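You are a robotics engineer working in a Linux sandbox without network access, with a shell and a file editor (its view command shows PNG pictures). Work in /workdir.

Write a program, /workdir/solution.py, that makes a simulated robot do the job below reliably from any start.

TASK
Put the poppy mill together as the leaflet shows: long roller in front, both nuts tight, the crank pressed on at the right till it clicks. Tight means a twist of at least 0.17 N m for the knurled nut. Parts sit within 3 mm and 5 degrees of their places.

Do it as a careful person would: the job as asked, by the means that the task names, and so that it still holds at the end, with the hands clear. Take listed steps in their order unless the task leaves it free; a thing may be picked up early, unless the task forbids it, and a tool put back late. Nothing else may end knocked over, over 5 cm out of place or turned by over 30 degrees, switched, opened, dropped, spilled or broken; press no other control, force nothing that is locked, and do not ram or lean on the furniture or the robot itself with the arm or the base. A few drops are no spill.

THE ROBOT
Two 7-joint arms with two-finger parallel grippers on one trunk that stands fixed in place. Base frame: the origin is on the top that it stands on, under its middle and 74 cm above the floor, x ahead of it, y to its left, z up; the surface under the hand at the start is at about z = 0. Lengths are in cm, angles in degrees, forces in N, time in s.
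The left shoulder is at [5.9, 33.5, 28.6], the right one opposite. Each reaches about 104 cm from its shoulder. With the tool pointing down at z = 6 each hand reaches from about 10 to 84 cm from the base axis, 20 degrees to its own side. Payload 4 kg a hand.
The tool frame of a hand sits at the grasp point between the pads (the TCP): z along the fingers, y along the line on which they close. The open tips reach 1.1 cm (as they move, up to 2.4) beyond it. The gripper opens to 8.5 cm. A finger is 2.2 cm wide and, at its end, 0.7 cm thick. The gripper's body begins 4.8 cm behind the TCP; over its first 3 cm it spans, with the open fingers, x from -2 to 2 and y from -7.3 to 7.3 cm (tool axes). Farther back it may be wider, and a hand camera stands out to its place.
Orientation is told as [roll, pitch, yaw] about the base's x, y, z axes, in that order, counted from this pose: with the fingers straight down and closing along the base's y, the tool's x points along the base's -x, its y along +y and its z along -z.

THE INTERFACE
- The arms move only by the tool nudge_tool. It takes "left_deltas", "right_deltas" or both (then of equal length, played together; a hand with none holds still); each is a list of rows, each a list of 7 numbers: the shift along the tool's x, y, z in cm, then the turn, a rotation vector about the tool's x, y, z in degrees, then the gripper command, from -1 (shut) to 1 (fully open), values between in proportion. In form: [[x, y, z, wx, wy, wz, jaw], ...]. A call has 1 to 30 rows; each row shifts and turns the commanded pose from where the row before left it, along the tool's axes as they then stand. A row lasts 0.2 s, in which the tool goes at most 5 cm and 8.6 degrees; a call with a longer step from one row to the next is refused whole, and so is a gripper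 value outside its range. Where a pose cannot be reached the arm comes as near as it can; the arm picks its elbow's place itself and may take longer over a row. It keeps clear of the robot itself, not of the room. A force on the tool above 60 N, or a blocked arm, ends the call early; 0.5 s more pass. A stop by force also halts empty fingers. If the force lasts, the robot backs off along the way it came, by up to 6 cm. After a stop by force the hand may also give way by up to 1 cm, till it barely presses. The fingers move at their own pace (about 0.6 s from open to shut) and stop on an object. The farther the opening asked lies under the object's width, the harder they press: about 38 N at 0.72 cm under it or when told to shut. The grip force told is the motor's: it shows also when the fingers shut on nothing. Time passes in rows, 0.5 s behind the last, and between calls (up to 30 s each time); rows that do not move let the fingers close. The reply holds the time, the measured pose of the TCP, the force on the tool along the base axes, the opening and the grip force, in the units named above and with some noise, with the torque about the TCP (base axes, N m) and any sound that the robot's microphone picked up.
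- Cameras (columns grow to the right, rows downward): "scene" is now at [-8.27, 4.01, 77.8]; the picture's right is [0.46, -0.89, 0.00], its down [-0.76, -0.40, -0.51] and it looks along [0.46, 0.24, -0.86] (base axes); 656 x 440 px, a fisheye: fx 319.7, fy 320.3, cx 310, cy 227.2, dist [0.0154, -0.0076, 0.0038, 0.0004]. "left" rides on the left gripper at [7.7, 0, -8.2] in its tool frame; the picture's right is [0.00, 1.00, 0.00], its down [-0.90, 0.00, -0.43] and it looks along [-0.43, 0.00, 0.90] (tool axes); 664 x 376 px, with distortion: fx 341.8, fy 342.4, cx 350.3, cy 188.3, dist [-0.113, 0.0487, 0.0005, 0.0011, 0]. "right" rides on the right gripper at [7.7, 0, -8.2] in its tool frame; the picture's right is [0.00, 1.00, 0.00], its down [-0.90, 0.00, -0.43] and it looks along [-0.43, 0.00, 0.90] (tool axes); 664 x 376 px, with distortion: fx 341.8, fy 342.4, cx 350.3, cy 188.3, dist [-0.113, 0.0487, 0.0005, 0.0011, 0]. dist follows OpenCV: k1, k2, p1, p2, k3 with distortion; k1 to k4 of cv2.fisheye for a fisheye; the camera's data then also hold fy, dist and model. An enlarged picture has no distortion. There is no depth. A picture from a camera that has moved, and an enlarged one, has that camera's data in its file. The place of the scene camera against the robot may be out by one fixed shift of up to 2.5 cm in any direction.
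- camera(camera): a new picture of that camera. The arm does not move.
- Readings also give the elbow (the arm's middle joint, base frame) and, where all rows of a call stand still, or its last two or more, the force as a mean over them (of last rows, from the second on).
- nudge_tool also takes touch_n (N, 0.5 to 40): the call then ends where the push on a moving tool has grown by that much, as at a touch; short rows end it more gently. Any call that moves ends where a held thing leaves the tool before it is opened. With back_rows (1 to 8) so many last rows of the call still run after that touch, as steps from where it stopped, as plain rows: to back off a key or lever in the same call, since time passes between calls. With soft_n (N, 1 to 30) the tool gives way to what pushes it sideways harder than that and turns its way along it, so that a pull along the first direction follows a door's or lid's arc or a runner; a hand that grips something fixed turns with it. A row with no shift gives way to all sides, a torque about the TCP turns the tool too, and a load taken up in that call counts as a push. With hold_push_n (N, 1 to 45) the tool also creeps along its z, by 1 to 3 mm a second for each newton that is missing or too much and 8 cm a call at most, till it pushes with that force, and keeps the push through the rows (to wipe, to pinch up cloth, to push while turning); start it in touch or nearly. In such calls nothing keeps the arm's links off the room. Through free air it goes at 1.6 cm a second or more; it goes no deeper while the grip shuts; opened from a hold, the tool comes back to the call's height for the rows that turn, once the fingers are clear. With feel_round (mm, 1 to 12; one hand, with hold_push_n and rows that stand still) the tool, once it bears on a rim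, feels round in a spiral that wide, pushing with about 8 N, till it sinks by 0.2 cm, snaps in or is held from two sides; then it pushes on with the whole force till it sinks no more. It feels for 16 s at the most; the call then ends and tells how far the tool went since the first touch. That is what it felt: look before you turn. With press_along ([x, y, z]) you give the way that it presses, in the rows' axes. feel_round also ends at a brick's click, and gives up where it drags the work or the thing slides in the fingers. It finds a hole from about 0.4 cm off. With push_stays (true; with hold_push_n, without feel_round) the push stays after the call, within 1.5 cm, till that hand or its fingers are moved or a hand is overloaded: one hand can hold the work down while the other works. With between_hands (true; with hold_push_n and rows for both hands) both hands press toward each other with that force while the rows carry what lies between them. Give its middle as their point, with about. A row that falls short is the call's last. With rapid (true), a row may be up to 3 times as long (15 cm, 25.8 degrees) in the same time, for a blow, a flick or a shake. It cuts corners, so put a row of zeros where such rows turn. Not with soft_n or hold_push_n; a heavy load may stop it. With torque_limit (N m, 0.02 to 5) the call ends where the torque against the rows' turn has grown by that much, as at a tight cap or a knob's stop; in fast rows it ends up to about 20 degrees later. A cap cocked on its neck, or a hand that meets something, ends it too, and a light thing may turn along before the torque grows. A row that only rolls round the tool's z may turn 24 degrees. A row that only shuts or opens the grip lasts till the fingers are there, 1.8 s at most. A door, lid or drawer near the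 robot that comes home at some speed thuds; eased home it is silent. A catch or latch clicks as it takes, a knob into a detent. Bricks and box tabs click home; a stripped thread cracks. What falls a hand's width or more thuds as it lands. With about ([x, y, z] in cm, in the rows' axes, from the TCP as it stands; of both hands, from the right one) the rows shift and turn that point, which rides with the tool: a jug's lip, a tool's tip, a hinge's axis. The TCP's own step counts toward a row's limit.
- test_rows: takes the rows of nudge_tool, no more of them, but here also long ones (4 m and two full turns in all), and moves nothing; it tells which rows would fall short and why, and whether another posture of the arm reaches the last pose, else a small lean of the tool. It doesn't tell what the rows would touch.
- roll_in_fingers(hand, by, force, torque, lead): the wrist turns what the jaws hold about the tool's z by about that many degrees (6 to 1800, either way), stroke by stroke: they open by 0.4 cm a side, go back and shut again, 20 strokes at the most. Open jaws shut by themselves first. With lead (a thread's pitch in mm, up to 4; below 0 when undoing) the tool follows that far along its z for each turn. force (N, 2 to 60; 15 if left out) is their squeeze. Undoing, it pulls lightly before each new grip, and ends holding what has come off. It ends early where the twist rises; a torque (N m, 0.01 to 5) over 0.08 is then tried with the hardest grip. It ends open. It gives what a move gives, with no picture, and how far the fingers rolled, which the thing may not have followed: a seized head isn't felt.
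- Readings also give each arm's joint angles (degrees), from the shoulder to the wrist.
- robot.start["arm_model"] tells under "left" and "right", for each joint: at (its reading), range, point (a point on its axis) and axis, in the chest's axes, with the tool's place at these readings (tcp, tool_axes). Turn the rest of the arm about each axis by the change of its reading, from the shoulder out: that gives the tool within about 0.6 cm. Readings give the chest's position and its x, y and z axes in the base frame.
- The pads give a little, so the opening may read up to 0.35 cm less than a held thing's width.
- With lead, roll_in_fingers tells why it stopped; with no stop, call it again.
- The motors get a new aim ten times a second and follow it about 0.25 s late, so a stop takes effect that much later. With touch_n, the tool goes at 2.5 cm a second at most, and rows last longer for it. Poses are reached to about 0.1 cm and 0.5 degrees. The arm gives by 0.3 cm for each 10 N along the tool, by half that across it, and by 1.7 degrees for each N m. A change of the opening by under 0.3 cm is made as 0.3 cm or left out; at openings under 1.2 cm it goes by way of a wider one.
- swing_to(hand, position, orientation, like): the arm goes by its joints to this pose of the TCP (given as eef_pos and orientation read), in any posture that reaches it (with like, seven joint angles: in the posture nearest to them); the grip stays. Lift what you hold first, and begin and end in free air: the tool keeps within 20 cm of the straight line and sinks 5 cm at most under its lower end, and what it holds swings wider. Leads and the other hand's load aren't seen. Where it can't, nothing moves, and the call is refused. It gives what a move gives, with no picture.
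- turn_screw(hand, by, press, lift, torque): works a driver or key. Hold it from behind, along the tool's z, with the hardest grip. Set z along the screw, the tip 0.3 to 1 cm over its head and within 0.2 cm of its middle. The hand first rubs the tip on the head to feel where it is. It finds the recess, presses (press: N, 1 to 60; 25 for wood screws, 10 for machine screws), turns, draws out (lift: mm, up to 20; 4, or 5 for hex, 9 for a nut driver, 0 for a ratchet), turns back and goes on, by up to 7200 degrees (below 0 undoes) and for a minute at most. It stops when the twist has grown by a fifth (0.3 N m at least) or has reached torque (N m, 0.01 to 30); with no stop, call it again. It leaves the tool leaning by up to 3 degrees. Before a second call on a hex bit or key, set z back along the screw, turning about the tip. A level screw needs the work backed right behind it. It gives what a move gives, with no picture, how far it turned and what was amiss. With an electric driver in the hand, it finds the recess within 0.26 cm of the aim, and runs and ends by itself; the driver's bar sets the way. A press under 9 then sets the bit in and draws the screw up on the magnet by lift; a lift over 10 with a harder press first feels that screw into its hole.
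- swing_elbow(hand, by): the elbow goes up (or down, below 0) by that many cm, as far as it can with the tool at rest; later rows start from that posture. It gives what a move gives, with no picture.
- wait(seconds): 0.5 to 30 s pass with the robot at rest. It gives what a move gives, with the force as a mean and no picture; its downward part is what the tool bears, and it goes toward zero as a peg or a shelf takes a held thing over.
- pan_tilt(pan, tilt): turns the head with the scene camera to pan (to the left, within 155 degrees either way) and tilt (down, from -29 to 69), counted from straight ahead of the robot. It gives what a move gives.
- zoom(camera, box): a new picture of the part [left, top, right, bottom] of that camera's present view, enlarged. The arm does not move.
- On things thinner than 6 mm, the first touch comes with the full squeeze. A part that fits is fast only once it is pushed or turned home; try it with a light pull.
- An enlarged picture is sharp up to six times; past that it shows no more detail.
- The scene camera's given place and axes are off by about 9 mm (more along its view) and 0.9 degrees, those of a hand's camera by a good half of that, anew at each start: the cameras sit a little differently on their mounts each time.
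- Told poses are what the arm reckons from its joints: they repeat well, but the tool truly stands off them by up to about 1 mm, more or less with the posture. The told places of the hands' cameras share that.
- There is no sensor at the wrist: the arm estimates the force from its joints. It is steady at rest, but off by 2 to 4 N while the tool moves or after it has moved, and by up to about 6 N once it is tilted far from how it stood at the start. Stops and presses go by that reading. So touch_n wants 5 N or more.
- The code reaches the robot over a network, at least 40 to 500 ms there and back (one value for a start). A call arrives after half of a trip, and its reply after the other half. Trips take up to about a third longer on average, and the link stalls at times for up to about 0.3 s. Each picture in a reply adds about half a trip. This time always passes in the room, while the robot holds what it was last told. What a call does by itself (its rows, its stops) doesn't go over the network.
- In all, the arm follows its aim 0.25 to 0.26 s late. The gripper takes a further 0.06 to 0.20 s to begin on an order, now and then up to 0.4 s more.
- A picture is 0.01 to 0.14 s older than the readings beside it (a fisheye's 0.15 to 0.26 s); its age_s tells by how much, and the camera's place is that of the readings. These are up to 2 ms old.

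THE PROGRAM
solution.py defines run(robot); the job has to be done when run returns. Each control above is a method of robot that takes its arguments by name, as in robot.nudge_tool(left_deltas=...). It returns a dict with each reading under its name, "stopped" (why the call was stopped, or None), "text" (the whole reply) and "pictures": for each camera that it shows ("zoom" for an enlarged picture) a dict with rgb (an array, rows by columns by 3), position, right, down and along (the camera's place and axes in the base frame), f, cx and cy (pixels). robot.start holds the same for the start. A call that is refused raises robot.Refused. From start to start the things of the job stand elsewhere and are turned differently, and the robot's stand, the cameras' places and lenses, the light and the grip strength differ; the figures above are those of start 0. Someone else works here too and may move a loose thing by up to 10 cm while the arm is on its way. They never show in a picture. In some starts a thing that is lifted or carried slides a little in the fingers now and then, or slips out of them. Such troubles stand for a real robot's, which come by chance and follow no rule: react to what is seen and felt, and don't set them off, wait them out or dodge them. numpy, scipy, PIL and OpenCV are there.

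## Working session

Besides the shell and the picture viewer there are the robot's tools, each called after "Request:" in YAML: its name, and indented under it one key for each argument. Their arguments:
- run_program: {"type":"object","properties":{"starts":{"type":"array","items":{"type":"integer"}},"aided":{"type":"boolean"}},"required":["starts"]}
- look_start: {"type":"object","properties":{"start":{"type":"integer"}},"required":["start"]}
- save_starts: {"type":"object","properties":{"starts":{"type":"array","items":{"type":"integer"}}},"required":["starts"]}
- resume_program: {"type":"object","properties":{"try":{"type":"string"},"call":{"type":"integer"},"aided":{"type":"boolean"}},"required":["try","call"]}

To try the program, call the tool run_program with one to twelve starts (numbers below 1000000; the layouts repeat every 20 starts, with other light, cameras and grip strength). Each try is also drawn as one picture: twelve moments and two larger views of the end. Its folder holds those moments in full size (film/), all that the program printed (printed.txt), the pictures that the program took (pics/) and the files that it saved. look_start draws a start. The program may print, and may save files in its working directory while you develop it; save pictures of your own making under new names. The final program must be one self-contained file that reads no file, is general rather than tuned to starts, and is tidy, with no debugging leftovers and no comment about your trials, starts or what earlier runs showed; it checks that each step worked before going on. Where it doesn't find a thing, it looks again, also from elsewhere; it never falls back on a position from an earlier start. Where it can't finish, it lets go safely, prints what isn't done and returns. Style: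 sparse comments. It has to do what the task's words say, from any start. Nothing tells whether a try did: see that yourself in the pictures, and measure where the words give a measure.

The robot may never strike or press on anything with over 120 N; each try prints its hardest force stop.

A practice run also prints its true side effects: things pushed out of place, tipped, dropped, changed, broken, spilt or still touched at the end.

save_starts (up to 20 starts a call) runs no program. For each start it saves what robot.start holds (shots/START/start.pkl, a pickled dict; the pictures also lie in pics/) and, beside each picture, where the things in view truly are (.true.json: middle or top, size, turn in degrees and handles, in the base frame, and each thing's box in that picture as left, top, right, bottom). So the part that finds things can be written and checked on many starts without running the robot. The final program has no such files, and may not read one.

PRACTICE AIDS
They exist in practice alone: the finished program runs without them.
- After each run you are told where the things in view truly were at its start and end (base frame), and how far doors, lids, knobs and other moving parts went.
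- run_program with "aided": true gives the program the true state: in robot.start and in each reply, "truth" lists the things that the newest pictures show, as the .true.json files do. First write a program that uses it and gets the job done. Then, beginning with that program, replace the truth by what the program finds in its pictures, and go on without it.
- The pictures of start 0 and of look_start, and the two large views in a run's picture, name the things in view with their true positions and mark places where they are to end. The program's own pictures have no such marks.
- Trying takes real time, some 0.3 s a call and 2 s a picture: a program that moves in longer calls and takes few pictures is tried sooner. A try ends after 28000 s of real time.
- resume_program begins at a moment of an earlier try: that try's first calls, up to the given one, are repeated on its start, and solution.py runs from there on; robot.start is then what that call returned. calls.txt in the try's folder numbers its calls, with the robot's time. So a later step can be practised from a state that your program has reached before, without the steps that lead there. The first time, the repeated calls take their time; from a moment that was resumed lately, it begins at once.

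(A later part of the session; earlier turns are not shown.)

```bash
cd /workdir; cat src/d_arm.py
```

```text
# ---------------------------------------------------------------- the arms

DOWN = rot_y(180)
SHUT = 0.0


class Trouble(Exception):
    """A step didn't go as it should."""


def dot(a, b):
    return np.sum(a * b, -1)


def angle_about(axis, a, b):
    return np.degrees(np.arctan2(dot(np.cross(a, b), axis), dot(a, b)))


def tilt_of(T):
    return np.degrees(np.arccos(np.clip(-T[..., 2, 2], -1, 1)))


def pointing(start, end):
    return pose(start, Rotation.align_vectors(end - start, Z)[0].as_rotvec(degrees=True))


def line(A, B, step=2.0, turn=6.0):
    """Poses on the straight way from A to B, without A."""
    distance, angle = apart(A, B)
    n = int(max(distance / step, angle / turn)) + 1
    shift, spin = (B[:3, 3] - A[:3, 3]) / n, turn_of(inv(A) @ B) / n
    return [shifted(A @ pose(turn=spin * k), shift * k) for k in range(1, n + 1)]


class Arm:
    def __init__(self, robot, side):
        self.robot, self.side = robot, side
        joints = robot.start["arm_model"][side]["point"]
        self.shoulder = np.array([joints[0][0], joints[0][1], joints[1][2]]) + robot.start["chest position"]
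        self.outward = np.sign(self.shoulder[1])
        self.read(robot.start)
        self.asked, self.held, self.hold, self.way_out = self.opening, None, None, []
        self.parked, self.slipped, self.failed = False, False, []
        self.camera = Camera(side, [0.5] * 3 + [0.5] * 3)
        self.lens = robot.start["pictures"][side]
        self.mount = inv(self.T) @ told_pose(self.lens)

    def read(self, reply):
        value = {key: np.array(reply[f"{self.side}_{key}"], float)
                 for key in ("eef_pos", "orientation", "opening", "elbow", "joint angles")}
        self.T = at(*value["eef_pos"])
        self.T[:3, :3] = Rotation.from_euler("xyz", value["orientation"], degrees=True).as_matrix() @ DOWN[:3, :3]
        self.opening, self.elbow, self.joints = float(value["opening"]), value["elbow"], value["joint angles"]
        return reply

    def links(self, wrist, tool):
        """With the elbow up: its place, the wrist's axis, and how far the joints are from their limits."""
        span = wrist - self.shoulder
        reach, out = np.linalg.norm(span, axis=-1), unit(span)
        across = unit(np.cross(Z, out))
        foot = ((UPPER_ARM ** 2 - FOREARM ** 2 + reach ** 2) / (2 * reach))[..., None]
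        elbow = self.shoulder + out * foot + np.cross(out, across) * np.sqrt(np.maximum(UPPER_ARM ** 2 - foot ** 2, 0))
        fore = unit(wrist - elbow)
        hinge = unit(np.cross(fore, tool))
        bend = np.degrees(np.arccos(np.clip(dot(fore, tool), -1, 1)))
        lean = np.degrees(np.arcsin(np.clip(dot(elbow - self.shoulder, np.cross(across, Z)) / UPPER_ARM, -1, 1)))
        play = [3 * (reach - 25.5), 4 * (72.5 - reach), 3 * (lean - 5), 114 - bend, bend - 8, 150 - np.abs(angle_about(fore, across, hinge))]
        return elbow, hinge, np.min(play, axis=0)

    def posture(self, T):
        """Elbow, wrist, the hand's roll and the play left to the joints' limits, for one pose or many."""
        tool = T[..., :3, 2]
        wrist = T[..., :3, 3] - WRIST * tool
        elbow, hinge, play = self.links(wrist, tool)
        roll = angle_about(tool, hinge, T[..., :3, 1]) % 360
        return elbow, wrist, roll, np.minimum(play, 160 - np.abs(roll - 180))

    def settings(self, T):
        """The wrist's bearing, distance and height from the shoulder, the tool's direction, the hand's roll."""
        _, wrist, roll, _ = self.posture(T)
        x, y, _ = wrist - self.shoulder
        return np.r_[np.arctan2(y, x), np.hypot(x, y), wrist[2], T[:3, 2], roll]

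    def pose_for(self, settings):
        s = np.asarray(settings, float)
        wrist = np.stack([self.shoulder[0] + s[..., 1] * np.cos(s[..., 0]),
                          self.shoulder[1] + s[..., 1] * np.sin(s[..., 0]), s[..., 2]], -1)
        tool, roll = unit(s[..., 3:6]), np.radians(s[..., 6:])
        hinge = self.links(wrist, tool)[1]
        y = hinge * np.cos(roll) + np.cross(tool, hinge) * np.sin(roll)
        T = np.zeros(s.shape[:-1] + (4, 4))
        T[..., :3, :] = np.stack([np.cross(y, tool), y, tool, wrist + WRIST * tool], -1)
        T[..., 3, 3] = 1
        return T

    def sweep(self, A, B, step=3.5, turn=7.5):
        """Poses from A to B round the shoulder, so that the last joint keeps off its stop."""
        a, b = self.settings(A), self.settings(B)
        fine = self.pose_for(np.linspace(a, b, 100))
        moved = np.linalg.norm(np.diff(fine[:, :3, 3], axis=0), axis=1)
        turned = np.degrees(np.arccos(np.clip((np.sum(fine[:-1, :3, :3] * fine[1:, :3, :3], (1, 2)) - 1) / 2, -1, 1)))
        effort = np.r_[0, np.cumsum(np.maximum(moved / step, turned / turn) + 1e-9)]
        marks = np.linspace(0, effort[-1], int(effort[-1]) + 2)[1:]
        return list(self.pose_for(a + np.interp(marks, effort, np.linspace(0, 1, 100))[:, None] * (b - a)))

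    def solids(self):
        wrist = self.T[:3, 3] - WRIST * self.T[:3, 2]
        return [(UPPER_ARM_SHAPE, pointing(self.shoulder, self.elbow)), (FOREARM_SHAPE, pointing(self.elbow, wrist)),
                (hand_shape(round(self.opening, 1)), self.T)]

    def rows(self, path):
        jaw = float(np.clip(self.asked / 4.26 - 1, -1, 1))
        steps = [inv(A) @ B for A, B in zip([self.T] + path, path)]
        return [[*map(float, D[:3, 3]), *map(float, turn_of(D)), jaw] for D in steps]

    def can_follow(self, path):
        keep = np.unique(np.linspace(-1, len(path) - 1, 30).astype(int)[1:].clip(0))
        try:
            reply = self.robot.test_rows(**{f"{self.side}_deltas": self.rows([path[k] for k in keep])})
        except self.robot.Refused:
            return False
        return not any("fall short" in key for key in reply)

    def nudge(self, path, **options):
        self.parked = False
        reply = self.read(self.robot.nudge_tool(**{f"{self.side}_deltas": self.rows(path)}, **options))
        if self.held and ("left the tool" in (reply["stopped"] or "") or self.opening < 0.03):
            self.slipped = True
            raise Trouble(f"the {self.held} slipped out of the fingers")
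        return reply

    def follow(self, path):
        for part in np.array_split(np.arange(len(path)), len(path) // 30 + 1):
            goal, reply = path[part[-1]], self.nudge([path[k] for k in part])
            if not reply["stopped"] and 0.7 < apart(self.T, goal)[0] < 3:
                reply = self.nudge(line(self.T, goal))
            distance, angle = apart(self.T, goal)
            if reply["stopped"] or distance > 1 or angle > 4:
                raise Trouble(f"the {self.side} arm was held up: {reply['stopped'] or 'out of reach'}")

    def straighten(self):
        """With the hand high up and pointing down, brings the arm to the posture that the plans reckon with."""
        bearing, *_, roll = self.settings(self.T)
        like = np.array([-self.outward * np.degrees(bearing), 10, 0, 72, 0, 98, self.outward * (roll - 180)])
        if np.abs(like - self.joints).max() > 35:
            orientation = Rotation.from_matrix((self.T @ inv(DOWN))[:3, :3]).as_euler("xyz", degrees=True)
            self.read(self.robot.swing_to(hand=self.side, position=self.T[:3, 3].tolist(),
                                          orientation=orientation.tolist(), like=like.tolist()))

    def unwind(self):
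        """Turns the last joint back from its stop."""
        back = self.outward * (np.clip(self.joints[6], -70, 70) - self.joints[6])
        if abs(back) > 20:
            self.follow([self.T @ rot_z(turn) for turn in np.linspace(0, back, int(abs(back) / 20) + 2)[1:]])

    def raise_elbow(self):
        """Brings the elbow back up if it has strayed; tells whether it had."""
        strayed = np.linalg.norm(self.elbow - self.posture(self.T)[0]) > 9
        if strayed:
            with contextlib.suppress(self.robot.Refused):
                self.read(self.robot.swing_elbow(hand=self.side, by=20.0))
        return strayed

    def go(self, T, step=2.0):
        self.follow(line(self.T, T, step))

    def feel(self, T, force=8.0, step=0.4):
        """Goes toward T till it touches something; tells how far short of T it stopped."""
        distance = apart(self.T, T)[0]
        way = unit(T[:3, 3] - self.T[:3, 3])
        self.nudge(line(self.T, T, max(step, distance / 29)), touch_n=force)
        return float(way @ (T[:3, 3] - self.T[:3, 3]))

    def press(self, way, forces):
        """Presses ever harder till something clicks, then eases off; tells whether it did."""
        def push(force, rows):
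            return self.nudge([self.T] * rows, hold_push_n=force, press_along=(way @ self.T[:3, :3]).tolist())

        clicked = any(sound in ("snap", "click") for force in forces for sound in re.findall(r"\w+", push(force, 12).get("heard", "")))
        push(6, 8)
        return clicked

    def roll(self, by, torque):
        """Screws on what is between the fingers; tells whether the twist reached the torque."""
        reply = self.read(self.robot.roll_in_fingers(hand=self.side, by=float(by), torque=torque, lead=10 * PITCH))
        self.asked = self.opening
        self.unwind()
        return "torque asked" in (reply["stopped"] or "")

    def set_jaws(self, opening):
        self.asked = opening
        self.nudge([self.T])

    def picture(self, points=None):
        """An enlarged picture that takes in the points, or else all that the hand's camera sees."""
        lens = self.lens
        size = np.array(lens["rgb"].shape[1::-1])
        low, high = np.zeros(2), size
        if points is not None:
            q = apply(inv(self.T @ self.mount @ self.camera.fix.T), points)
            rays = np.c_[np.clip(q[:, :2] / np.maximum(q[:, 2:], 1), -1.2, 1.2), np.ones(len(q))]
            matrix = np.array([[lens["f"], 0, lens["cx"]], [0, lens["fy"], lens["cy"]], [0, 0, 1]])
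            uv = cv2.projectPoints(rays, np.zeros(3), np.zeros(3), matrix, np.array(lens["dist"], float))[0][:, 0]
            uv = np.clip(uv, 0, size)
            half = size * np.clip(np.max(np.ptp(uv, axis=0) / size), 0.25, 1) / 2
            middle = np.clip((uv.min(0) + uv.max(0)) / 2, half, size - half)
            low, high = middle - half, middle + half
        shot = self.robot.zoom(camera=self.side, box=[int(round(v)) for v in (*low, *high)])["pictures"]["zoom"]
        self.T = told_pose(shot) @ inv(self.mount)
        return View(shot, self.camera, self.T)


# ---------------------------------------------------------------- keeping clear

FAR = 3.0


def box_gap(points, boxes):
    q = np.c_[points[:, 0], np.abs(points[:, 1]), points[:, 2]]
    low, high = boxes[:, ::2], boxes[:, 1::2]
    q = q[np.all((q > low.min(0) - FAR) & (q < high.max(0) + FAR), axis=1)][:, None].astype(np.float32)
    if not len(q):
        return FAR
    out = np.maximum(np.maximum(low.astype(np.float32) - q, q - high.astype(np.float32)), 0)
    return min(FAR, float(np.sqrt(np.min(np.einsum("ijk,ijk->ij", out, out)))))


class Room:
    """Things, and planes such as the table and the wall, that an arm has to keep clear of."""

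    def __init__(self, things, planes):
        self.points = np.vstack([apply(T, shape.cloud) for shape, T in things] + [[0, 0, -99]])
        self.tree, self.planes = cKDTree(self.points), np.array(planes, float).reshape(-1, 4)

    def plane_gap(self, points):
        return np.min(points @ self.planes[:, :3].T + self.planes[:, 3], initial=99)

    def gap(self, points, radius=0.0):
        points = np.reshape(points, (-1, 3))
        near = self.tree.query(points, distance_upper_bound=FAR + radius)[0].min()
        return min(FAR, near - radius, self.plane_gap(points) - radius)

    def hand_gap(self, T, opening):
        corners = apply(T, hand_shape(round(opening, 1)).corners)
        return min(self.plane_gap(corners), box_gap(apply(inv(T), self.points), hand_boxes(opening)))

    def arm_gap(self, arm, T):
        elbow, wrist, _, _ = arm.posture(T)
        joints = np.vstack([np.linspace(elbow, wrist, 7), wrist + 6 * T[:3, 2]])
        return self.gap(joints, 6.0)

    def whole_gap(self, arm, T):
        gaps = [self.hand_gap(T, max(arm.opening, arm.asked)), self.arm_gap(arm, T)]
        if arm.held:
            gaps.append(self.gap(apply(T @ arm.hold, PARTS[arm.held].shape.cloud[::3])))
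        return min(gaps)


def detours(arm, A, B):
    """Ways from A to B as lists of legs, the plain ones first."""
    yield [arm.sweep(A, B)]
    ends = []
    for back, height in itertools.product((0, 8), range(12, 50, 6)):
        a, b = (shifted(T, Z * max(0, height - T[2, 3])) for T in (A @ at(z=-back), B @ at(z=-back)))
        ends.append((a, b))
        yield [line(A, a, 3), arm.sweep(a, b), line(b, B, 3)]
    random = np.random.default_rng(1)
    for _ in range(300):
        a, b = (ends[random.integers(len(ends))][k] if random.random() < 0.7 else T for k, T in enumerate((A, B)))
        mean = (arm.settings(a) + arm.settings(b)) / 2
        via = arm.pose_for([mean[0] + random.normal(0, 0.4), random.uniform(32, 58), random.uniform(42, 72),
                            *random.normal(-Z, 0.2), np.clip(mean[6] + random.normal(0, 40), 40, 320)])
        yield [line(A, a, 3), arm.sweep(a, via), arm.sweep(via, b), line(b, B, 3)]


def routes(arm, goal, room):
    ends = [(T, 0.6 * room.whole_gap(arm, T) - 0.05, min(0, arm.posture(T)[3] - 1)) for T in (arm.T, goal)]
    for legs in detours(arm, arm.T, goal):
        legs = [leg for leg, A in zip(legs, [arm.T] + [leg[-1] for leg in legs]) if max(apart(A, leg[-1])) > 0.01]
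        path = sum(legs, [])
        if path and arm.posture(np.array(path))[3].min() < min(play for _, _, play in ends):
            continue
        needs = [min([2.2] + [gap + 0.15 * np.linalg.norm(T[:2, 3] - E[:2, 3]) + 0.02 * abs(T[2, 3] - E[2, 3])
                              for E, gap, _ in ends]) for T in path]
        order = sorted(range(len(path)), key=lambda k: k * 0.618 % 1)
        if all(room.whole_gap(arm, path[k]) >= needs[k] for k in order):
            yield legs


def route(arm, goal, room):
    options = itertools.islice(routes(arm, goal, room), 8)
    return next((legs for legs in options if not legs or arm.can_follow(sum(legs, []))), None)
```

```bash
cd /workdir; cat src/e_bench.py
```

```text
# ---------------------------------------------------------------- knowing where things are

GRID = np.stack(np.meshgrid(np.arange(-10, 100, 2.0), np.arange(-74, 75, 2.0), [0.0]), -1).reshape(-1, 3)
TABLE = (0, 0, 1, 0)
FIXTURES = ["body", "leaflet", "rest"]
PLAIN, SURE, HINT = 0.64, 0.48, 0.2
FINE = (0.3, 0.15, 0.07, 0.04)
KNOWN, ROUGHLY, TUMBLED = (0.07, 0.07, 0.04, 0.05, 0.05, 0.15), (1, 1, 1, 0.01, 0.01, 8), (1.5, 1.5, 1.5, 15, 15, 15)


def around(name, T, margin):
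    shape = PARTS[name].shape
    return (apply(T, shape.verts)[:, None] + margin * np.r_[np.eye(3), -np.eye(3)]).reshape(-1, 3)


def middle_of(name, T):
    return apply(T, PARTS[name].shape.middle)


def stub_score(looks, T, rollers):
    """How well the views show the long end of an axle on a roller with this pose."""
    barrels = [(PARTS["short roller"].shape, P) for P in rollers]
    return sum(match(view, AXLE_STUB, T, hiders + barrels).score for view, hiders in looks)


class Bench:
    def __init__(self, robot):
        self.robot = robot
        self.arms = [Arm(robot, side) for side in ("left", "right")]
        self.head = Camera("scene", [1.5] * 3 + [0.7] * 3)
        self.trunk = Shape(POST + [solid for arm in self.arms for solid in column(*arm.shoulder[:2])])
        self.places, self.hints, self.leads, self.fitted, self.walls = {}, {}, {}, [], []
        self.handled, self.trusted, self.lain = set(), set(), collections.defaultdict(list)
        self.random = np.random.default_rng(0)
        self.outline, self.bare, self.seen = np.array([[1, 0, -100.0]]), np.zeros(len(GRID), bool), np.zeros(len(GRID), bool)

    def things(self, *skip):
        return [(PARTS[n].shape, T) for n, T in self.places.items() if n not in skip] + [(self.trunk, np.eye(4))]

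    def room(self, arm, *skip):
        others = [solid for other in self.arms if arm and other is not arm for solid in other.solids()]
        return Room(self.things(*skip) + others, [TABLE] + self.walls)

    def hiders(self, arm, *skip):
        held = [(PARTS[arm.held].shape, arm.T @ arm.hold)] if arm.held and arm.held not in skip else []
        between_pads = max(arm.opening - 0.25, 0) if arm.held else arm.opening
        return self.things(*skip) + held + [(hand_shape(round(between_pads, 1), 6), arm.T)]

    def inside(self, points):
        """How far the points lie inside the table's edge."""
        return -np.max(points[:, :2] @ self.outline[:, :2].T + self.outline[:, 2], axis=1)

    def on_table(self, points):
        return self.inside(points) > 0.5

    # moving about

    def travel(self, arm, goal):
        legs = route(arm, goal, self.room(arm))
        if legs is None and arm.raise_elbow():
            legs = route(arm, goal, self.room(arm))
        if legs is None:
            arm.failed.append(goal)
            return False
        for leg in legs:
            arm.follow(leg)
        return True

    def park(self, arm):
        roll = np.clip(arm.posture(arm.T)[2], 70, 290)
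        for bearing in (45, 32, 20, 5, -10):
            T = arm.pose_for([np.radians(arm.outward * bearing), 38, 72, *-Z, roll])
            if not arm.parked and self.inside(T[None, :3, 3])[0] > 8 and self.travel(arm, T):
                arm.straighten()
                arm.parked = True

    def reach(self, arm, goal):
        for other in self.arms:
            if other is not arm:
                self.park(other)
        return self.travel(arm, goal)

    def move(self, arm, goal):
        if not self.reach(arm, goal):
            raise Trouble(f"the {arm.side} arm finds no clear way")

    def rise(self, arm):
        """Lifts a hand out of the head's sight and rolls it away from its stop."""
        tool = arm.T[:3, 2]
        roll = angle_about(tool, np.cross(arm.T[:3, 3] - WRIST * tool - arm.elbow, tool), arm.T[:3, 1])
        path = line(arm.T, arm.pose_for([arm.settings(arm.T)[0], 39, 78, *-Z, 70 if roll > 0 else 290]), 4)
        arm.asked = 8.5
        if arm.can_follow(path):
            arm.follow(path)
            arm.straighten()

    def look_at(self, point, distance, arms, roll=None, unlike=()):
        """Brings a hand's camera to where it sees the point; tells which arm, if any."""
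        options, room = [], self.room(None)
        for arm, lean, yaw in itertools.product(arms, (0, 20, -20, 40, -40), range(0, 360, 15)):
            lens = rot_z(yaw) @ rot_y(lean) @ DOWN @ arm.mount
            lens[:3, 3] = point - distance * lens[:3, 2]
            T = lens @ inv(arm.mount)
            _, _, its_roll, play = arm.posture(T)
            turn = abs(its_roll - roll) / 30 if roll else abs(its_roll - arm.posture(arm.T)[2]) / 150 + self.random.random()
            if play > 5 and all(lens[:3, 2] @ view.T[:3, 2] < 0.8 for view in unlike):
                options.append((abs(lean) / 20 + turn + 10 / play + apart(arm.T, T)[0] / 50, arm, T, lens[:3, 3]))
        tried = 0
        for _, arm, T, eye in sorted(options, key=lambda option: option[0]):
            near = point + 3 * unit(eye - point)
            blocked = any(shape.hides(apply(inv(P), eye), apply(inv(P), [near]))[0]
                          for shape, P in self.things() if np.linalg.norm(apply(P, shape.middle) - point) > 2)
            if not blocked and room.whole_gap(arm, T) > 2.5:
                if self.reach(arm, T):
                    return arm
                tried += 1
                if tried == 4:
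                    break
        return None

    def look_round(self, point, times, *skip):
        looks = []
        for _ in range(times):
            arm = self.look_at(point, 28, self.arms, unlike=[view for view, _ in looks])
            if arm:
                looks.append((arm.picture(), self.hiders(arm, *skip)))
        return looks

    # finding things

    def head_view(self):
        raw = self.robot.camera(camera="scene")["pictures"]["scene"]
        height, width = raw["rgb"].shape[:2]
        zooms = []
        for down, right in itertools.product((-0.3, 0.13), (-0.5, 0.5, 0)):
            middle = np.array([raw["cx"], raw["cy"]]) + raw["f"] * np.array([right * (0.83 + 0.4 * down), down])
            half = raw["f"] * (0.31 + 0.15 * down)
            corners = np.clip([*(middle - half), *(middle + half)], 0, [width, height] * 2)
            zooms.append(self.robot.zoom(camera="scene", box=[int(v) for v in corners])["pictures"]["zoom"])
        return View(mosaic(raw, zooms), self.head)

    def note_table(self, view, others):
        uv = view.project(GRID)
        green = lookup(cv2.erode(view.chance("table"), np.ones((7, 7))), uv[None])[0] > 150
        visible = view.sees(GRID + 0.5 * Z, others)
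        self.bare[visible] = green[visible]
        self.seen |= visible
        if view.camera is self.head and (green & visible).sum() > 50:
            self.outline = ConvexHull(GRID[green & visible, :2]).equations

    def note_wall(self):
        """The wall stands at the table's edge behind the mill."""
        corners = cv2.boxPoints(cv2.minAreaRect(GRID[self.inside(GRID) > -0.1, :2].astype(np.float32)))
        middles = (corners + np.roll(corners, 1, axis=0)) / 2
        normals = unit(middles - corners.mean(0))
        k = np.argmax(normals @ self.places["body"][:2, 0])
        self.walls = [(*-normals[k], 0, normals[k] @ middles[k])]

    def spot(self, view, name, others, spread=ON_TABLE):
        """Looks all over the head's picture for a thing that lies as it usually does."""
        kind = PARTS[name]
        score, T = find(view, kind, kind.lies[:kind.usual], self.on_table, others, spread)
        if score > (HINT if name == "leaflet" else SURE if name in FIXTURES or "roller" in name else PLAIN):
            self.places[name] = T
        elif score > HINT:
            self.hints[name] = middle_of(name, T)
        return name in self.places

    def survey(self):
        self.places = {}
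        for camera in [self.head] + [arm.camera for arm in self.arms]:
            camera.fix.T = np.eye(4)
        for arm in self.arms:
            self.rise(arm)
        for pan, tilt in ((0, 62), (35, 55), (-35, 55), (0, 45)):
            self.robot.pan_tilt(pan=pan, tilt=tilt)
            view, arms = self.head_view(), [solid for arm in self.arms for solid in arm.solids()]
            self.note_table(view, arms)
            if self.spot(view, "body", self.things() + arms, ROUGHLY):
                break
        else:
            raise Trouble("the mill's body is nowhere to be seen")
        self.spot(view, "leaflet", self.things() + arms, ROUGHLY)
        self.note_wall()
        self.align_head(view, arms, self.calibrate_hands())
        self.hunt()
        if "long roller" in self.places and "short roller" in self.places:
            self.tell_rollers_apart()
        return True

    def calibrate_hands(self):
        """Finds the hands' cameras on their mounts from the body and the pads; tells where the body truly is."""
        shape, body = PARTS["body"].shape, None
        for arm in self.arms:
            terms, pad_terms = [], []
            rolls = (60, 120, 200, 280) if arm.posture(arm.T)[2] < 180 else (300, 240, 160, 80)
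            for roll in rolls:
                known = self.places["body"] if body is None else body.T
                if not self.look_at(apply(known, (0, 0, 9)), 27, [arm], roll):
                    continue
                view, hiders = arm.picture(), self.hiders(arm, *self.places)
                if not terms:
                    score, T = find(view, PARTS["body"], [np.eye(4)], lambda p: np.linalg.norm(p - known[:3, 3], axis=1) < 8,
                                    hiders, (1, 1, 1, 1, 1, 8))
                    if score < 0.4:
                        continue
                    guess = Guess(at(*T[:2, 3]) @ rot_z(turn_of(T)[2]), (1, 1, 0.05, 0.01, 0.01, 8))
                    guess.T = T
                pads, sleeves = pad_shapes(arm.opening)
                terms.append((view, shape, guess, False, hiders))
                pad_terms.append((view, pads, Guess(np.eye(4), np.ones(6)), True, [(sleeves, view.tool)]))
                adjust(terms, [guess, arm.camera.fix], (0.5, 0.25, 0.12))
            if len(terms) < 3:
                raise Trouble(f"the {arm.side} hand's camera doesn't get to see the mill")
            adjust(terms + pad_terms, [guess, arm.camera.fix], (0.1, 0.06, 0.04))
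            if min(match(view, shape, guess.T, hiders).score for view, _, _, _, hiders in terms) < 0.45:
                raise Trouble(f"the {arm.side} hand's views of the mill don't agree")
            body = guess
        return at(*body.T[:2, 3]) @ rot_z(turn_of(body.T)[2])

    def align_head(self, view, arms, body):
        """Corrects the head's camera by the body's true place, finds the parts, and corrects it further by them."""
        change = body @ inv(self.places["body"])
        self.head.fix.T = inv(view.told) @ change @ view.T
        self.places = {name: change @ T for name, T in self.places.items()}
        self.note_table(view, arms)
        for name in list(PARTS)[2:]:
            self.spot(view, name, self.things() + arms, ROUGHLY)
        guesses = {name: Guess(T, ON_TABLE) for name, T in self.places.items()}
        for name, guess in guesses.items():
            guess.prior[2, 3] -= min((guess.T[2, 3] - lie[2, 3] for lie in PARTS[name].lies[:PARTS[name].usual]
                                      if np.allclose(lie[2, :3], guess.T[2, :3], atol=0.1)), key=abs)
        terms = [(view, PARTS[n].shape, guess, False, self.things(n) + arms) for n, guess in guesses.items()]
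        adjust(terms, [term[2] for term in terms[1:]] + [self.head.fix], (0.5, 0.3, 0.2, 0.12))
        self.places = {name: guess.T for name, guess in guesses.items()}
        self.seen[:], self.bare[:] = False, False
        self.note_table(view, self.things() + arms)
        self.note_wall()

    def tell_rollers_apart(self):
        """Finds which of the rollers' four ends has the long axle."""
        names = ["long roller", "short roller"]
        poses = [self.places[name] for name in names]
        looks = self.look_round((poses[0] + poses[1])[:3, 3] / 2, 2, *names)
        poses = [settle(looks, PARTS["short roller"].shape, T, ON_TABLE)[3] for T in poses]
        ends = [(k, T @ flip) for k, T in enumerate(poses) for flip in PARTS["short roller"].alike[:2]]
        k, T = max(ends, key=lambda end: stub_score(looks, end[1], poses))
        self.places.update({"long roller": T, "short roller": poses[1 - k]})

    def unseen_views(self):
        """Takes the hands' cameras to where the head's can't see, the likeliest places first."""
        open_to_view = (~self.seen | ~self.bare) & (self.inside(GRID) > 2) & (GRID[:, 0] > 4)
        for shape, T in self.things():
            open_to_view &= cKDTree(apply(T, shape.cloud[shape.cloud[:, 2] < 27])[:, :2]).query(GRID[:, :2])[0] > 1.5
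        worth = open_to_view * np.exp(-np.linalg.norm(GRID - self.places["body"][:3, 3], axis=1) / 25)
        groups = cKDTree(GRID).query_ball_point(GRID, 7)
        for _ in range(16):
            if not worth.any():
                return
            best = np.argmax([worth[group].sum() * (worth[k] > 0) for k, group in enumerate(groups)])
            worth[np.linalg.norm(GRID - GRID[best], axis=1) < 3] = 0
            arm = self.look_at(GRID[best] + Z, 30, self.arms)
            if not arm:
                worth[groups[best]] *= 0.2
                continue
            view = arm.picture()
            worth[view.sees(GRID + Z, self.hiders(arm))] *= 0.05
            self.note_table(view, self.hiders(arm))
            yield arm, view

    def missing(self):
        return [name for name in PARTS if name not in self.places and name not in FIXTURES]

    def lose(self, name, *poses):
        """Forgets a part's place, and keeps the poses near which it may be."""
        known = [self.places.pop(name)] if name in self.places else []
        self.leads[name] = [*poses, *known]

    def lies_of(self, name):
        kind = PARTS[name]
        return kind.lies if name in self.handled or "roller" in name else kind.lies[:kind.usual]

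    def is_known(self, name, T):
        """Whether a like part is known to be in this very place."""
        return any(min(apart(T, P)[0], np.linalg.norm(middle_of(name, T) - middle_of(other, P))) < 1.5
                   for other, P in self.places.items() if PARTS[other].colour == PARTS[name].colour)

    def candidates(self, looks, name, point, fallen):
        """Poses in which the part may lie near the point, fitted to all the views."""
        def reach(p):
            return (np.linalg.norm(p[:, :2] - point[:2], axis=1) < 18) & self.on_table(p)

        def fitted(poses, *leeway):
            fits = (settle(looks, kind.shape, T, *leeway) for T in poses)
            return [fit for fit in fits if not self.is_known(name, fit[3])]

        kind = PARTS[name]
        if not fallen:
            starts = [T for (view, hiders), lie in itertools.product(looks, self.lies_of(name))
                      for T in search(view, kind, [lie], reach, hiders, 3)]
            return fitted(starts + self.leads.get(name, []), ON_TABLE)
        things, starts = Room(self.things(), []).tree, list(self.leads.get(name, []))
        for (view, hiders), height in itertools.product(looks, (0.5 * kind.shape.radius, 5, 9.5, 14, 21)):
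            def area(p):
                return reach(p) & (things.query(p + height * Z)[0] < kind.shape.radius + 2)

            found = search(view, kind, [shifted(T, height * Z) for T in kind.slants], area, hiders[-1:], 6, 20)
            starts += [settle([(view, hiders[-1:])], kind.shape, T, TUMBLED, 1.5)[3] for T in found]
        fits = sorted(fitted(starts, TUMBLED, 2.5), key=lambda fit: -fit[0])
        return fits + fitted([fit[3] @ S for fit in fits[:4] for S in (np.eye(4), rot_z(180))], TUMBLED)

    def seek(self, name, point, fallen=False):
        """Looks at a place from several sides for a part, and again if it turns up at the pictures' edge."""
        for _ in range(2):
            looks = self.look_round(point, 3 if name in self.handled else 2)
            fits = self.candidates(looks, name, point, False) if looks else []
            if fallen and looks and not any(score > PLAIN and share > 0.5 for _, score, share, _ in fits):
                fits += self.candidates(looks, name, point, True)
            _, score, share, T = max(fits, key=lambda fit: fit[0], default=(0, 0, 0, None))
            if score < 0.4:
                return False
            before, point = point, middle_of(name, T)
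            if np.linalg.norm(point - before) < 4 or share > 0.8 and score > 0.62:
                break
        if score > SURE and share > 0.25:
            if name == "long roller":
                T = max((T, T @ rot_z(180)), key=lambda P: stub_score(looks, P, [P]))
            self.places[name] = T
            self.trusted.add(name)
        return name in self.places

    def hunt(self):
        """Follows up the hints for the parts that have no place, then searches what is hidden from the head."""
        for name in self.missing():
            if name in self.hints:
                self.seek(name, self.hints.pop(name))
            if name not in self.places and self.leads.get(name):
                point = middle_of(name, self.leads[name][0])
                below = Room(self.things(), []).points
                below = below[(np.linalg.norm(below[:, :2] - point[:2], axis=1) < 2) & (below[:, 2] < point[2]), 2]
                self.seek(name, np.r_[point[:2], np.max(below, initial=0) + 1], name in self.handled)
        views = self.unseen_views()
        while self.missing() and (look := next(views, None)):
            hiders = self.hiders(look[0])
            for name in self.missing():
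                score, T = find(look[1], PARTS[name], self.lies_of(name), self.on_table, hiders)
                if score > 0.35:
                    self.seek(name, middle_of(name, T), name in self.handled)

    def find_again(self):
        for arm in self.arms:
            self.park(arm)
        view, arms = self.head_view(), [solid for arm in self.arms for solid in arm.solids()]
        for name, T in list(self.places.items()):
            score, share, _ = match(view, PARTS[name].shape, T, self.things(name) + arms)
            if name not in self.fitted + ["body", "leaflet"] and share > 0.6 and score < 0.3:
                self.lose(name)
        if "rest" not in self.places and not self.spot(view, "rest", self.things() + arms) and "rest" in self.leads:
            self.places["rest"] = self.leads["rest"][0]
        for name in self.missing():
            score, T = find(view, PARTS[name], self.lies_of(name), self.on_table, self.things() + arms)
            if score > 0.35:
                self.hints[name] = middle_of(name, T)
        self.seen[:] = False
        self.note_table(view, self.things() + arms)
        self.hunt()

    def inspect(self, arm, name):
        """Makes sure of a part's place from close by."""
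        T, shape, hiders = self.places[name], PARTS[name].shape, self.hiders(arm, name)
        view = arm.picture(around(name, T, 1.5))
        guess = Guess(T, (1, 1, 0.05, 0.3, 0.3, 8))
        adjust([(view, shape, guess, False, hiders)], [guess], (0.5,) + FINE)
        score, share, _ = match(view, shape, guess.T, hiders)
        as_known = name in self.trusted and apart(T, guess.T)[0] < 0.4
        if score < (0.36 if as_known else 0.52) or share < 0.2:
            self.lose(name)
            raise Trouble(f"the {name} isn't where it was")
        self.places[name] = guess.T
```

```bash
cd /workdir; cat src/f_handle.py
```

```text
# ---------------------------------------------------------------- taking and placing

BACK = 8.0
Way = collections.namedtuple("Way", "cost poses")
Plan = collections.namedtuple("Plan", "name cost arm grip width opening poses way")


def strain(arm, T):
    """How awkward tool poses are, and the hand's roll in them. Poses like those that failed count as more so."""
    _, wrist, roll, play = arm.posture(T)
    cost = tilt_of(T) / 20 + 8 / np.maximum(play, 1) + np.linalg.norm(wrist - arm.shoulder, axis=-1) / 60
    cost += np.maximum(-arm.posture(at(z=10) @ T)[3], 0) / 10
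    doubt = sum(np.exp(-np.sum((T - F) ** 2 * [1.4, 1.4, 1.4, 0.01], (-2, -1))) for F in arm.failed)
    return np.where((play > 1) & (tilt_of(T) < 92) & (doubt < 2.5), cost + 2 * doubt, np.inf), roll


def clears_table(tools, widths):
    clear = np.zeros(tools.shape[:-2], bool)
    for width in set(widths):
        rows = tools[..., widths == width, 2, :]
        clear[..., widths == width] = np.min(rows[..., :3] @ hand_shape(round(width, 1)).corners.T, -1) + rows[..., 3] > 0.1
    return clear


def grasp_strain(arm, T, grips):
    """How awkward each grip is on a part with this pose, and the hand's roll in it."""
    tools, (cost, roll) = T @ grips.poses, np.full((2, len(grips.poses)), np.inf)
    k = (tilt_of(tools) < 70) & clears_table(tools, grips.widths)
    cost[k], roll[k] = strain(arm, tools[k])
    cost[k] = np.maximum(cost[k], strain(arm, tools[k] @ at(z=-BACK))[0]) + grips.costs[k]
    return cost, roll


def squeeze_cost(gap):
    return np.inf if gap < 0.1 else 4 * max(0, 0.7 - gap)


def through(poses):
    return poses[:1] + [T for A, B in zip(poses, poses[1:]) for T in line(A, B)]


def lowered(place, height, short_by=(0,)):
    return [Way(2.5 * gap, [shifted(place, height * Z), shifted(place, gap * Z)]) for gap in short_by]


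class Planner(Bench):
    def pick_cost(self, arm, T, width, room, own):
        """What it costs to close in on a grip, and how wide to open for it."""
        lifted = shifted(T, 3 * Z)
        if min(room.arm_gap(arm, T), room.arm_gap(arm, T @ at(z=-BACK))) < 1 or room.hand_gap(lifted, width) < 0.1:
            return np.inf, 0
        best = (np.inf, 0)
        for extra in (2.2, 1.5, 0.9):
            opening = min(width + extra, 8.5)
            cost = (2.2 - extra) / 2
            for back in (0, 1.5, 3, 5, BACK):
                if cost < best[0]:
                    P = T @ at(z=-back)
                    near = 2 * box_gap(apply(inv(P), own), hand_boxes(opening))
                    cost = max(cost, squeeze_cost(min(room.hand_gap(P, opening), near + 0.05)))
            best = min(best, (cost, opening))
        return best

    def place_cost(self, arm, tools, width, room):
        if min(room.arm_gap(arm, T) for T in tools) < 1 or arm.posture(at(z=10) @ tools[0])[3] < -10:
            return np.inf
        leaving = [(tools[-1] @ at(z=-back), min(width + 0.6, 8.5)) for back in (0, 1.5, 3, 5)]
        gap = FAR
        for T, opening in leaving + [(T, width) for T in through(tools)]:
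            if gap >= 0.1:
                gap = min(gap, room.hand_gap(T, opening))
        return squeeze_cost(gap) / 2

    def choose(self, name, ways, upright=False, ignore=(), here=None):
        """The best arm, grip and way for a part. A way is a list of the part's poses that ends at its place."""
        kind, room = PARTS[name], self.room(None, name, *ignore)
        clutter = Room(self.things(name, "body", *self.fitted, *ignore), self.walls)
        ways = [way for way in ways if min(clutter.gap(apply(T, kind.shape.cloud[::2])) for T in through(way.poses)) > 0.4]
        if not ways:
            return None
        holder = next((arm for arm in self.arms if arm.held == name), None)
        grips, widths = (inv(holder.hold)[None], np.array([holder.opening])) if holder else kind.grips[:2]
        here = holder.T @ holder.hold if holder else self.places[name] if here is None else here
        options = []
        for arm in [holder] if holder else self.arms:
            start, roll = (np.zeros(1), arm.posture(arm.T[None])[2]) if holder else grasp_strain(arm, here, kind.grips)
            usable = np.flatnonzero(np.isfinite(start))
            for w, way in enumerate(ways):
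                first, last = ((way.poses[k] @ kind.alike)[:, None] @ grips[usable] for k in (0, -1))
                s, u = np.nonzero((tilt_of(last) < (4 if upright else 92)) & clears_table(last, widths[usable]))
                (finish, end_roll), g = strain(arm, last[s, u]), usable[u]
                total = np.maximum(finish, strain(arm, first[s, u])[0]) + np.abs(end_roll - roll[g]) / 200 + start[g] + way.cost
                options += [(total[k], self.arms.index(arm), w, s[k], g[k]) for k in np.argsort(total)[:1000] if total[k] < np.inf]
        own, picks, puts, best, least = apply(here, kind.shape.cloud), {}, {}, None, np.inf
        for cost, a, w, s, g in sorted(options):
            if cost >= least - 0.2 or len(puts) > 1500:
                break
            arm, grip, width = self.arms[a], grips[g], widths[g]
            if (a, g) not in picks:
                picks[a, g] = (0, width) if holder else self.pick_cost(arm, here @ grip, width, room, own)
            if cost + picks[a, g][0] >= least:
                continue
            poses = [T @ kind.alike[s] for T in ways[w].poses]
            key = (a, w, (np.round(poses[-1] @ grip, 2) + 0.0).tobytes())
            if key not in puts:
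                puts[key] = self.place_cost(arm, [T @ grip for T in poses], width, room)
            if cost + picks[a, g][0] + puts[key] < least:
                least = cost + picks[a, g][0] + puts[key]
                best = Plan(name, least, arm, grip, width, picks[a, g][1], poses, ways[w])
        return best

    def free_spots(self, name, near, shun):
        """Bare places on the table, within easy reach and away from the work and from all that is tall."""
        points = np.vstack([apply(T, shape.cloud) for shape, T in self.things(name)])
        low, tall = points[points[:, 2] < 27], points[points[:, 2] > 9]
        taken = np.vstack([low, apply(self.places["body"], [(-15, 0, 0), (-20, 0, 0), (-7, -13, 0), (4, -13, 0)]), *shun])
        clear = np.minimum(cKDTree(taken[:, :2]).query(GRID[:, :2])[0], self.inside(GRID) - 2) - PARTS[name].shape.radius
        reach = np.min([np.abs(np.linalg.norm(GRID[:, :2] - arm.shoulder[:2], axis=1) - 43) for arm in self.arms], axis=0)
        cost = np.maximum(8 - clear, 0) + np.maximum(22 - cKDTree(tall[:, :2]).query(GRID[:, :2])[0], 0) / 3 + reach / 3
        cost += (np.linalg.norm(GRID - near, axis=1) + np.linalg.norm(GRID - self.places["body"][:3, 3], axis=1)) / 20
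        cost += np.where(clear > 2, 3 * ~self.seen, np.inf)
        spots = []
        while len(spots) < 4 and np.isfinite(cost.min()):
            spots.append(GRID[np.argmin(cost)])
            cost[np.linalg.norm(GRID - spots[-1], axis=1) < 12] = np.inf
        return spots

    def resting_ways(self, name, near, shun=()):
        """Ways to lay a part on the free spots, other than it has lain before: a list for each lie."""
        spots, groups = self.free_spots(name, near, shun), []
        for lie in PARTS[name].on_table:
            yaws = range(0, 360 // PARTS[name].turns, 30) if abs(lie[2, 2]) > 0.99 else range(0, 360, 30)
            rests = [(rank, at(*spot) @ rot_z(yaw) @ lie) for rank, spot in enumerate(spots) for yaw in yaws]
            groups.append([Way(0.4 * rank, [shifted(T, 3 * Z), T]) for rank, T in rests
                           if all(max(apart(T, P)) > 5 for P in self.lain[name])])
        return groups

    def plan_aside(self, name, near, shun=()):
        return next(filter(None, (self.choose(name, ways) for ways in self.resting_ways(name, near, shun))), None)

    def effort_left(self, name, groups, ways, upright):
        """For each way of laying a part down, what it then takes to bring it home, counting further changes of grip."""
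        kind, rests, left = PARTS[name], sum(groups, []), []
        for k, group in enumerate(groups):
            for way in group:
                onward = k < kind.usual and self.choose(name, ways, upright, here=way.poses[-1])
                left.append(onward.cost if onward else 6 if kind.is_tipped(way.poses[-1]) else np.inf)
        holds = np.full((len(rests), 2, kind.grips.family.max() + 1), np.inf)
        for (k, way), (a, arm) in itertools.product(enumerate(rests), enumerate(self.arms)):
            np.minimum.at(holds[k, a], kind.grips.family, grasp_strain(arm, way.poses[-1], kind.grips)[0] + way.cost)
        for _ in range(3):
            left = np.minimum(left, 4 + np.min(holds + np.min(holds.T + left, axis=2).T, axis=(1, 2)))
        return [Way(way.cost + 2.5 * effort, way.poses) for way, effort in zip(rests, left) if effort < np.inf]

    def plan_regrasp(self, name, ways, upright):
        """A plan that lays a part down where it can be taken in a better way."""
        groups = self.resting_ways(name, middle_of(name, self.places[name]))
        if not any(self.choose(name, group) for group in groups):
            return None
        rests = self.effort_left(name, groups, ways, upright)
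        while plan := self.choose(name, rests):
            there, better = plan.way.poses[-1], [way for way in rests if way.cost < plan.way.cost - 9]
            if PARTS[name].is_tipped(there) or self.choose(name, ways, upright, here=there) or self.choose(name, better, here=there):
                return plan
            rests = [way for way in rests if way is not plan.way]
        return None

    def plan_clearing(self, name, ways, upright):
        """A plan that puts aside the loose part that keeps this one from being taken or placed, if any does."""
        loose = [n for n in self.places if n not in FIXTURES + self.fitted + [name]]
        plan = self.choose(name, ways, upright, loose) if loose else None
        if plan is None:
            return None
        poses = through(plan.poses)
        tools = [T @ plan.grip for T in poses + [self.places[name]]]

        def gap(other):
            room = Room([(PARTS[other].shape, self.places[other])], [])
            return min([room.hand_gap(T, plan.opening) for T in tools] + [room.arm_gap(plan.arm, T) for T in tools]
                       + [room.gap(apply(T, PARTS[name].shape.cloud[::2])) for T in poses])

        shun = [apply(T, [(0, y, -z) for y in (-5, 5) for z in (0, 8, 16)]) for T in tools]
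        blockers = [other for other in sorted(loose, key=gap) if gap(other) < 1]
        return next(filter(None, (self.plan_aside(n, middle_of(n, self.places[n]), shun) for n in blockers)), None)


class Handler(Planner):
    def lifts(self, name):
        """The shifts that bring a part clear of where it lies."""
        body = self.places["body"]
        x, y, z = apply(inv(body), self.places[name][:3, 3])
        if name == "scuttle" and -14 < x < 1 and abs(y) < 2 and z < FLOOR + 1:
            return [0.6 * Z, 0.6 * Z - (x + 15) * body[:3, 0]]
        if name == "crank" and np.hypot(x + SLOT_X, z - AXLE_Z) < 1 and -AXLE_END < y < 0:
            return [-3 * body[:3, 1]]
        return [3 * Z]

    def take(self, plan, lift=True):
        """Picks a part up; tells whether it lay as the plan had it."""
        name, arm, expected = plan.name, plan.arm, self.places[plan.name]
        arm.asked = plan.opening
        if not self.reach(arm, expected @ plan.grip @ at(z=-BACK)):
            return False
        self.inspect(arm, name)
        distance, angle = apart(expected, self.places[name])
        if distance > 0.6 or angle > 8:
            return False
        T = self.places[name] @ plan.grip
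        lifted = [shifted(T, by) for by in self.lifts(name) if lift]
        if not arm.can_follow(through([arm.T, T] + lifted)):
            arm.failed.append(T)
            return False
        arm.way_out = [T @ at(z=-BACK)]
        arm.go(T @ at(z=-4.5))
        if arm.feel(T, 10) > 0.25:
            self.lose(name)
            raise Trouble(f"the fingers met something on their way to the {name}")
        arm.set_jaws(SHUT)
        if not max(-0.45, 0.05 - plan.width) < arm.opening - plan.width < 0.35:
            arm.set_jaws(plan.opening)
            self.lose(name)
            raise Trouble(f"the fingers didn't close on the {name}")
        arm.held, arm.hold, arm.way_out = name, inv(plan.grip), lifted[::-1]
        self.lose(name)
        self.handled.add(name)
        self.back_out(arm)
        return True

    def sight(self, arm, also=()):
        """Measures how the part sits in the hand, in a picture that takes in some other points too."""
        name, shape = arm.held, PARTS[arm.held].shape
        view = arm.picture(np.vstack([around(name, arm.T @ arm.hold, 1), *also]))
        hiders, best, pads = self.hiders(arm, name), (0.0, None), at(z=tip_reach(arm.opening) - 0.5)
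        for slide, swing in itertools.product((0, 0.6), (0, 12, -12, 25, -25)):
            hold = Guess(pads @ pose((0, 0, slide), (0, swing, 0)) @ inv(pads) @ arm.hold, (0.3, 0.06, 0.3, 1, 5, 1))
            adjust([(view, shape, hold, True, hiders)], [hold], FINE)
            score = match(view, shape, arm.T @ hold.T, hiders).score
            if score > best[0] + 0.03:
                best = (score, hold.T)
            if best[0] > 0.6:
                break
        if best[0] < 0.35:
            raise Trouble(f"the {name} doesn't sit in the fingers as it was taken")
        arm.hold = best[1]
        return view

    def locate(self, arm, view, anchor):
        """Where this hand's camera sees a thing whose place is already known well."""
        guess = Guess(self.places[anchor], KNOWN)
        adjust([(view, PARTS[anchor].shape, guess, False, self.hiders(arm, anchor))], [guess], FINE[1:])
        return guess.T

    def let_go(self, arm):
        room, width = self.room(arm), arm.opening
        roomy = (extra for extra in (2, 1.2)
                 if min(room.hand_gap(arm.T @ at(z=-back), min(width + extra, 8.5)) for back in (0, 2, 4)) > 0.25)
        self.places[arm.held], arm.held = arm.T @ arm.hold, None
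        arm.set_jaws(min(width + next(roomy, 0.7), 8.5))
        self.withdraw(arm)

    def withdraw(self, arm):
        room, T, arm.way_out = self.room(arm), arm.T, []
        for back in np.arange(1, 17):
            further = arm.T @ at(z=-back)
            if arm.posture(further)[3] < 0 or back > 3 and room.whole_gap(arm, further) < 0.1:
                break
            T = further
            if back >= 6 and room.whole_gap(arm, T) > 2.3:
                break
        arm.go(T, 1.2)

    def back_out(self, arm):
        while arm.way_out:
            arm.go(arm.way_out.pop(), 0.8)

    def check(self, arm, name, anchor, poses):
        """Measures a part that should have one of these poses; tells its pose against the anchor."""
        shape, hiders = PARTS[name].shape, self.hiders(arm, name)
        view = arm.picture(np.vstack([around(name, T, 3) for T in poses]))
        base, found = self.locate(arm, view, anchor), []
        for T in poses:
            guess = Guess(T, (0.3, 0.3, 0.3, 3, 3, 3))
            adjust([(view, shape, guess, False, hiders)], [guess], FINE)
            found.append((match(view, shape, guess.T, hiders).score, inv(base) @ guess.T))
        score, T = max(found, key=lambda f: f[0])
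        if score < 0.35:
            self.lose(name, poses[len(poses) // 2])
            raise Trouble(f"the {name} isn't to be seen where it was put")
        self.places[name] = self.places[anchor] @ T
        return T

    def lay_down(self, plan):
        name, arm = plan.name, plan.arm
        self.move(arm, plan.poses[0] @ inv(arm.hold))
        self.sight(arm)
        above, down = (T @ inv(arm.hold) for T in plan.poses)
        arm.go(above)
        arm.way_out = [above]
        arm.feel(shifted(down, -0.2 * Z), 6)
        self.let_go(arm)
        self.trusted.add(name)
        self.lain[name].append(plan.way.poses[-1])
        if PARTS[name].is_tipped(plan.way.poses[-1]):
            self.lose(name)
        else:
            self.inspect(arm, name)

    def make_way(self, name, ways, upright):
        """Moves what keeps a part from going its way, or lays the part itself down anew."""
        plan = (self.plan_clearing(name, ways, upright) or self.plan_regrasp(name, ways, upright)
                or self.plan_clearing(name, sum(self.resting_ways(name, middle_of(name, self.places[name])), []), False))
        if plan is None:
            self.lose(name)
            raise Trouble(f"neither hand can get hold of the {name}")
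        if self.take(plan):
            self.lay_down(plan)

    def free_hands(self):
        """Backs both hands out and puts down what they hold."""
        for arm in self.arms:
            if arm.slipped:
                self.lose(arm.held, arm.T @ arm.hold, *self.leads[arm.held])
                arm.held, arm.slipped = None, False
                self.withdraw(arm)
            self.back_out(arm)
            if arm.held:
                plan = self.plan_aside(arm.held, arm.T[:3, 3] * [1, 1, 0])
                if plan is None:
                    raise Trouble(f"there is nowhere to put the {arm.held} down")
                self.lay_down(plan)
```

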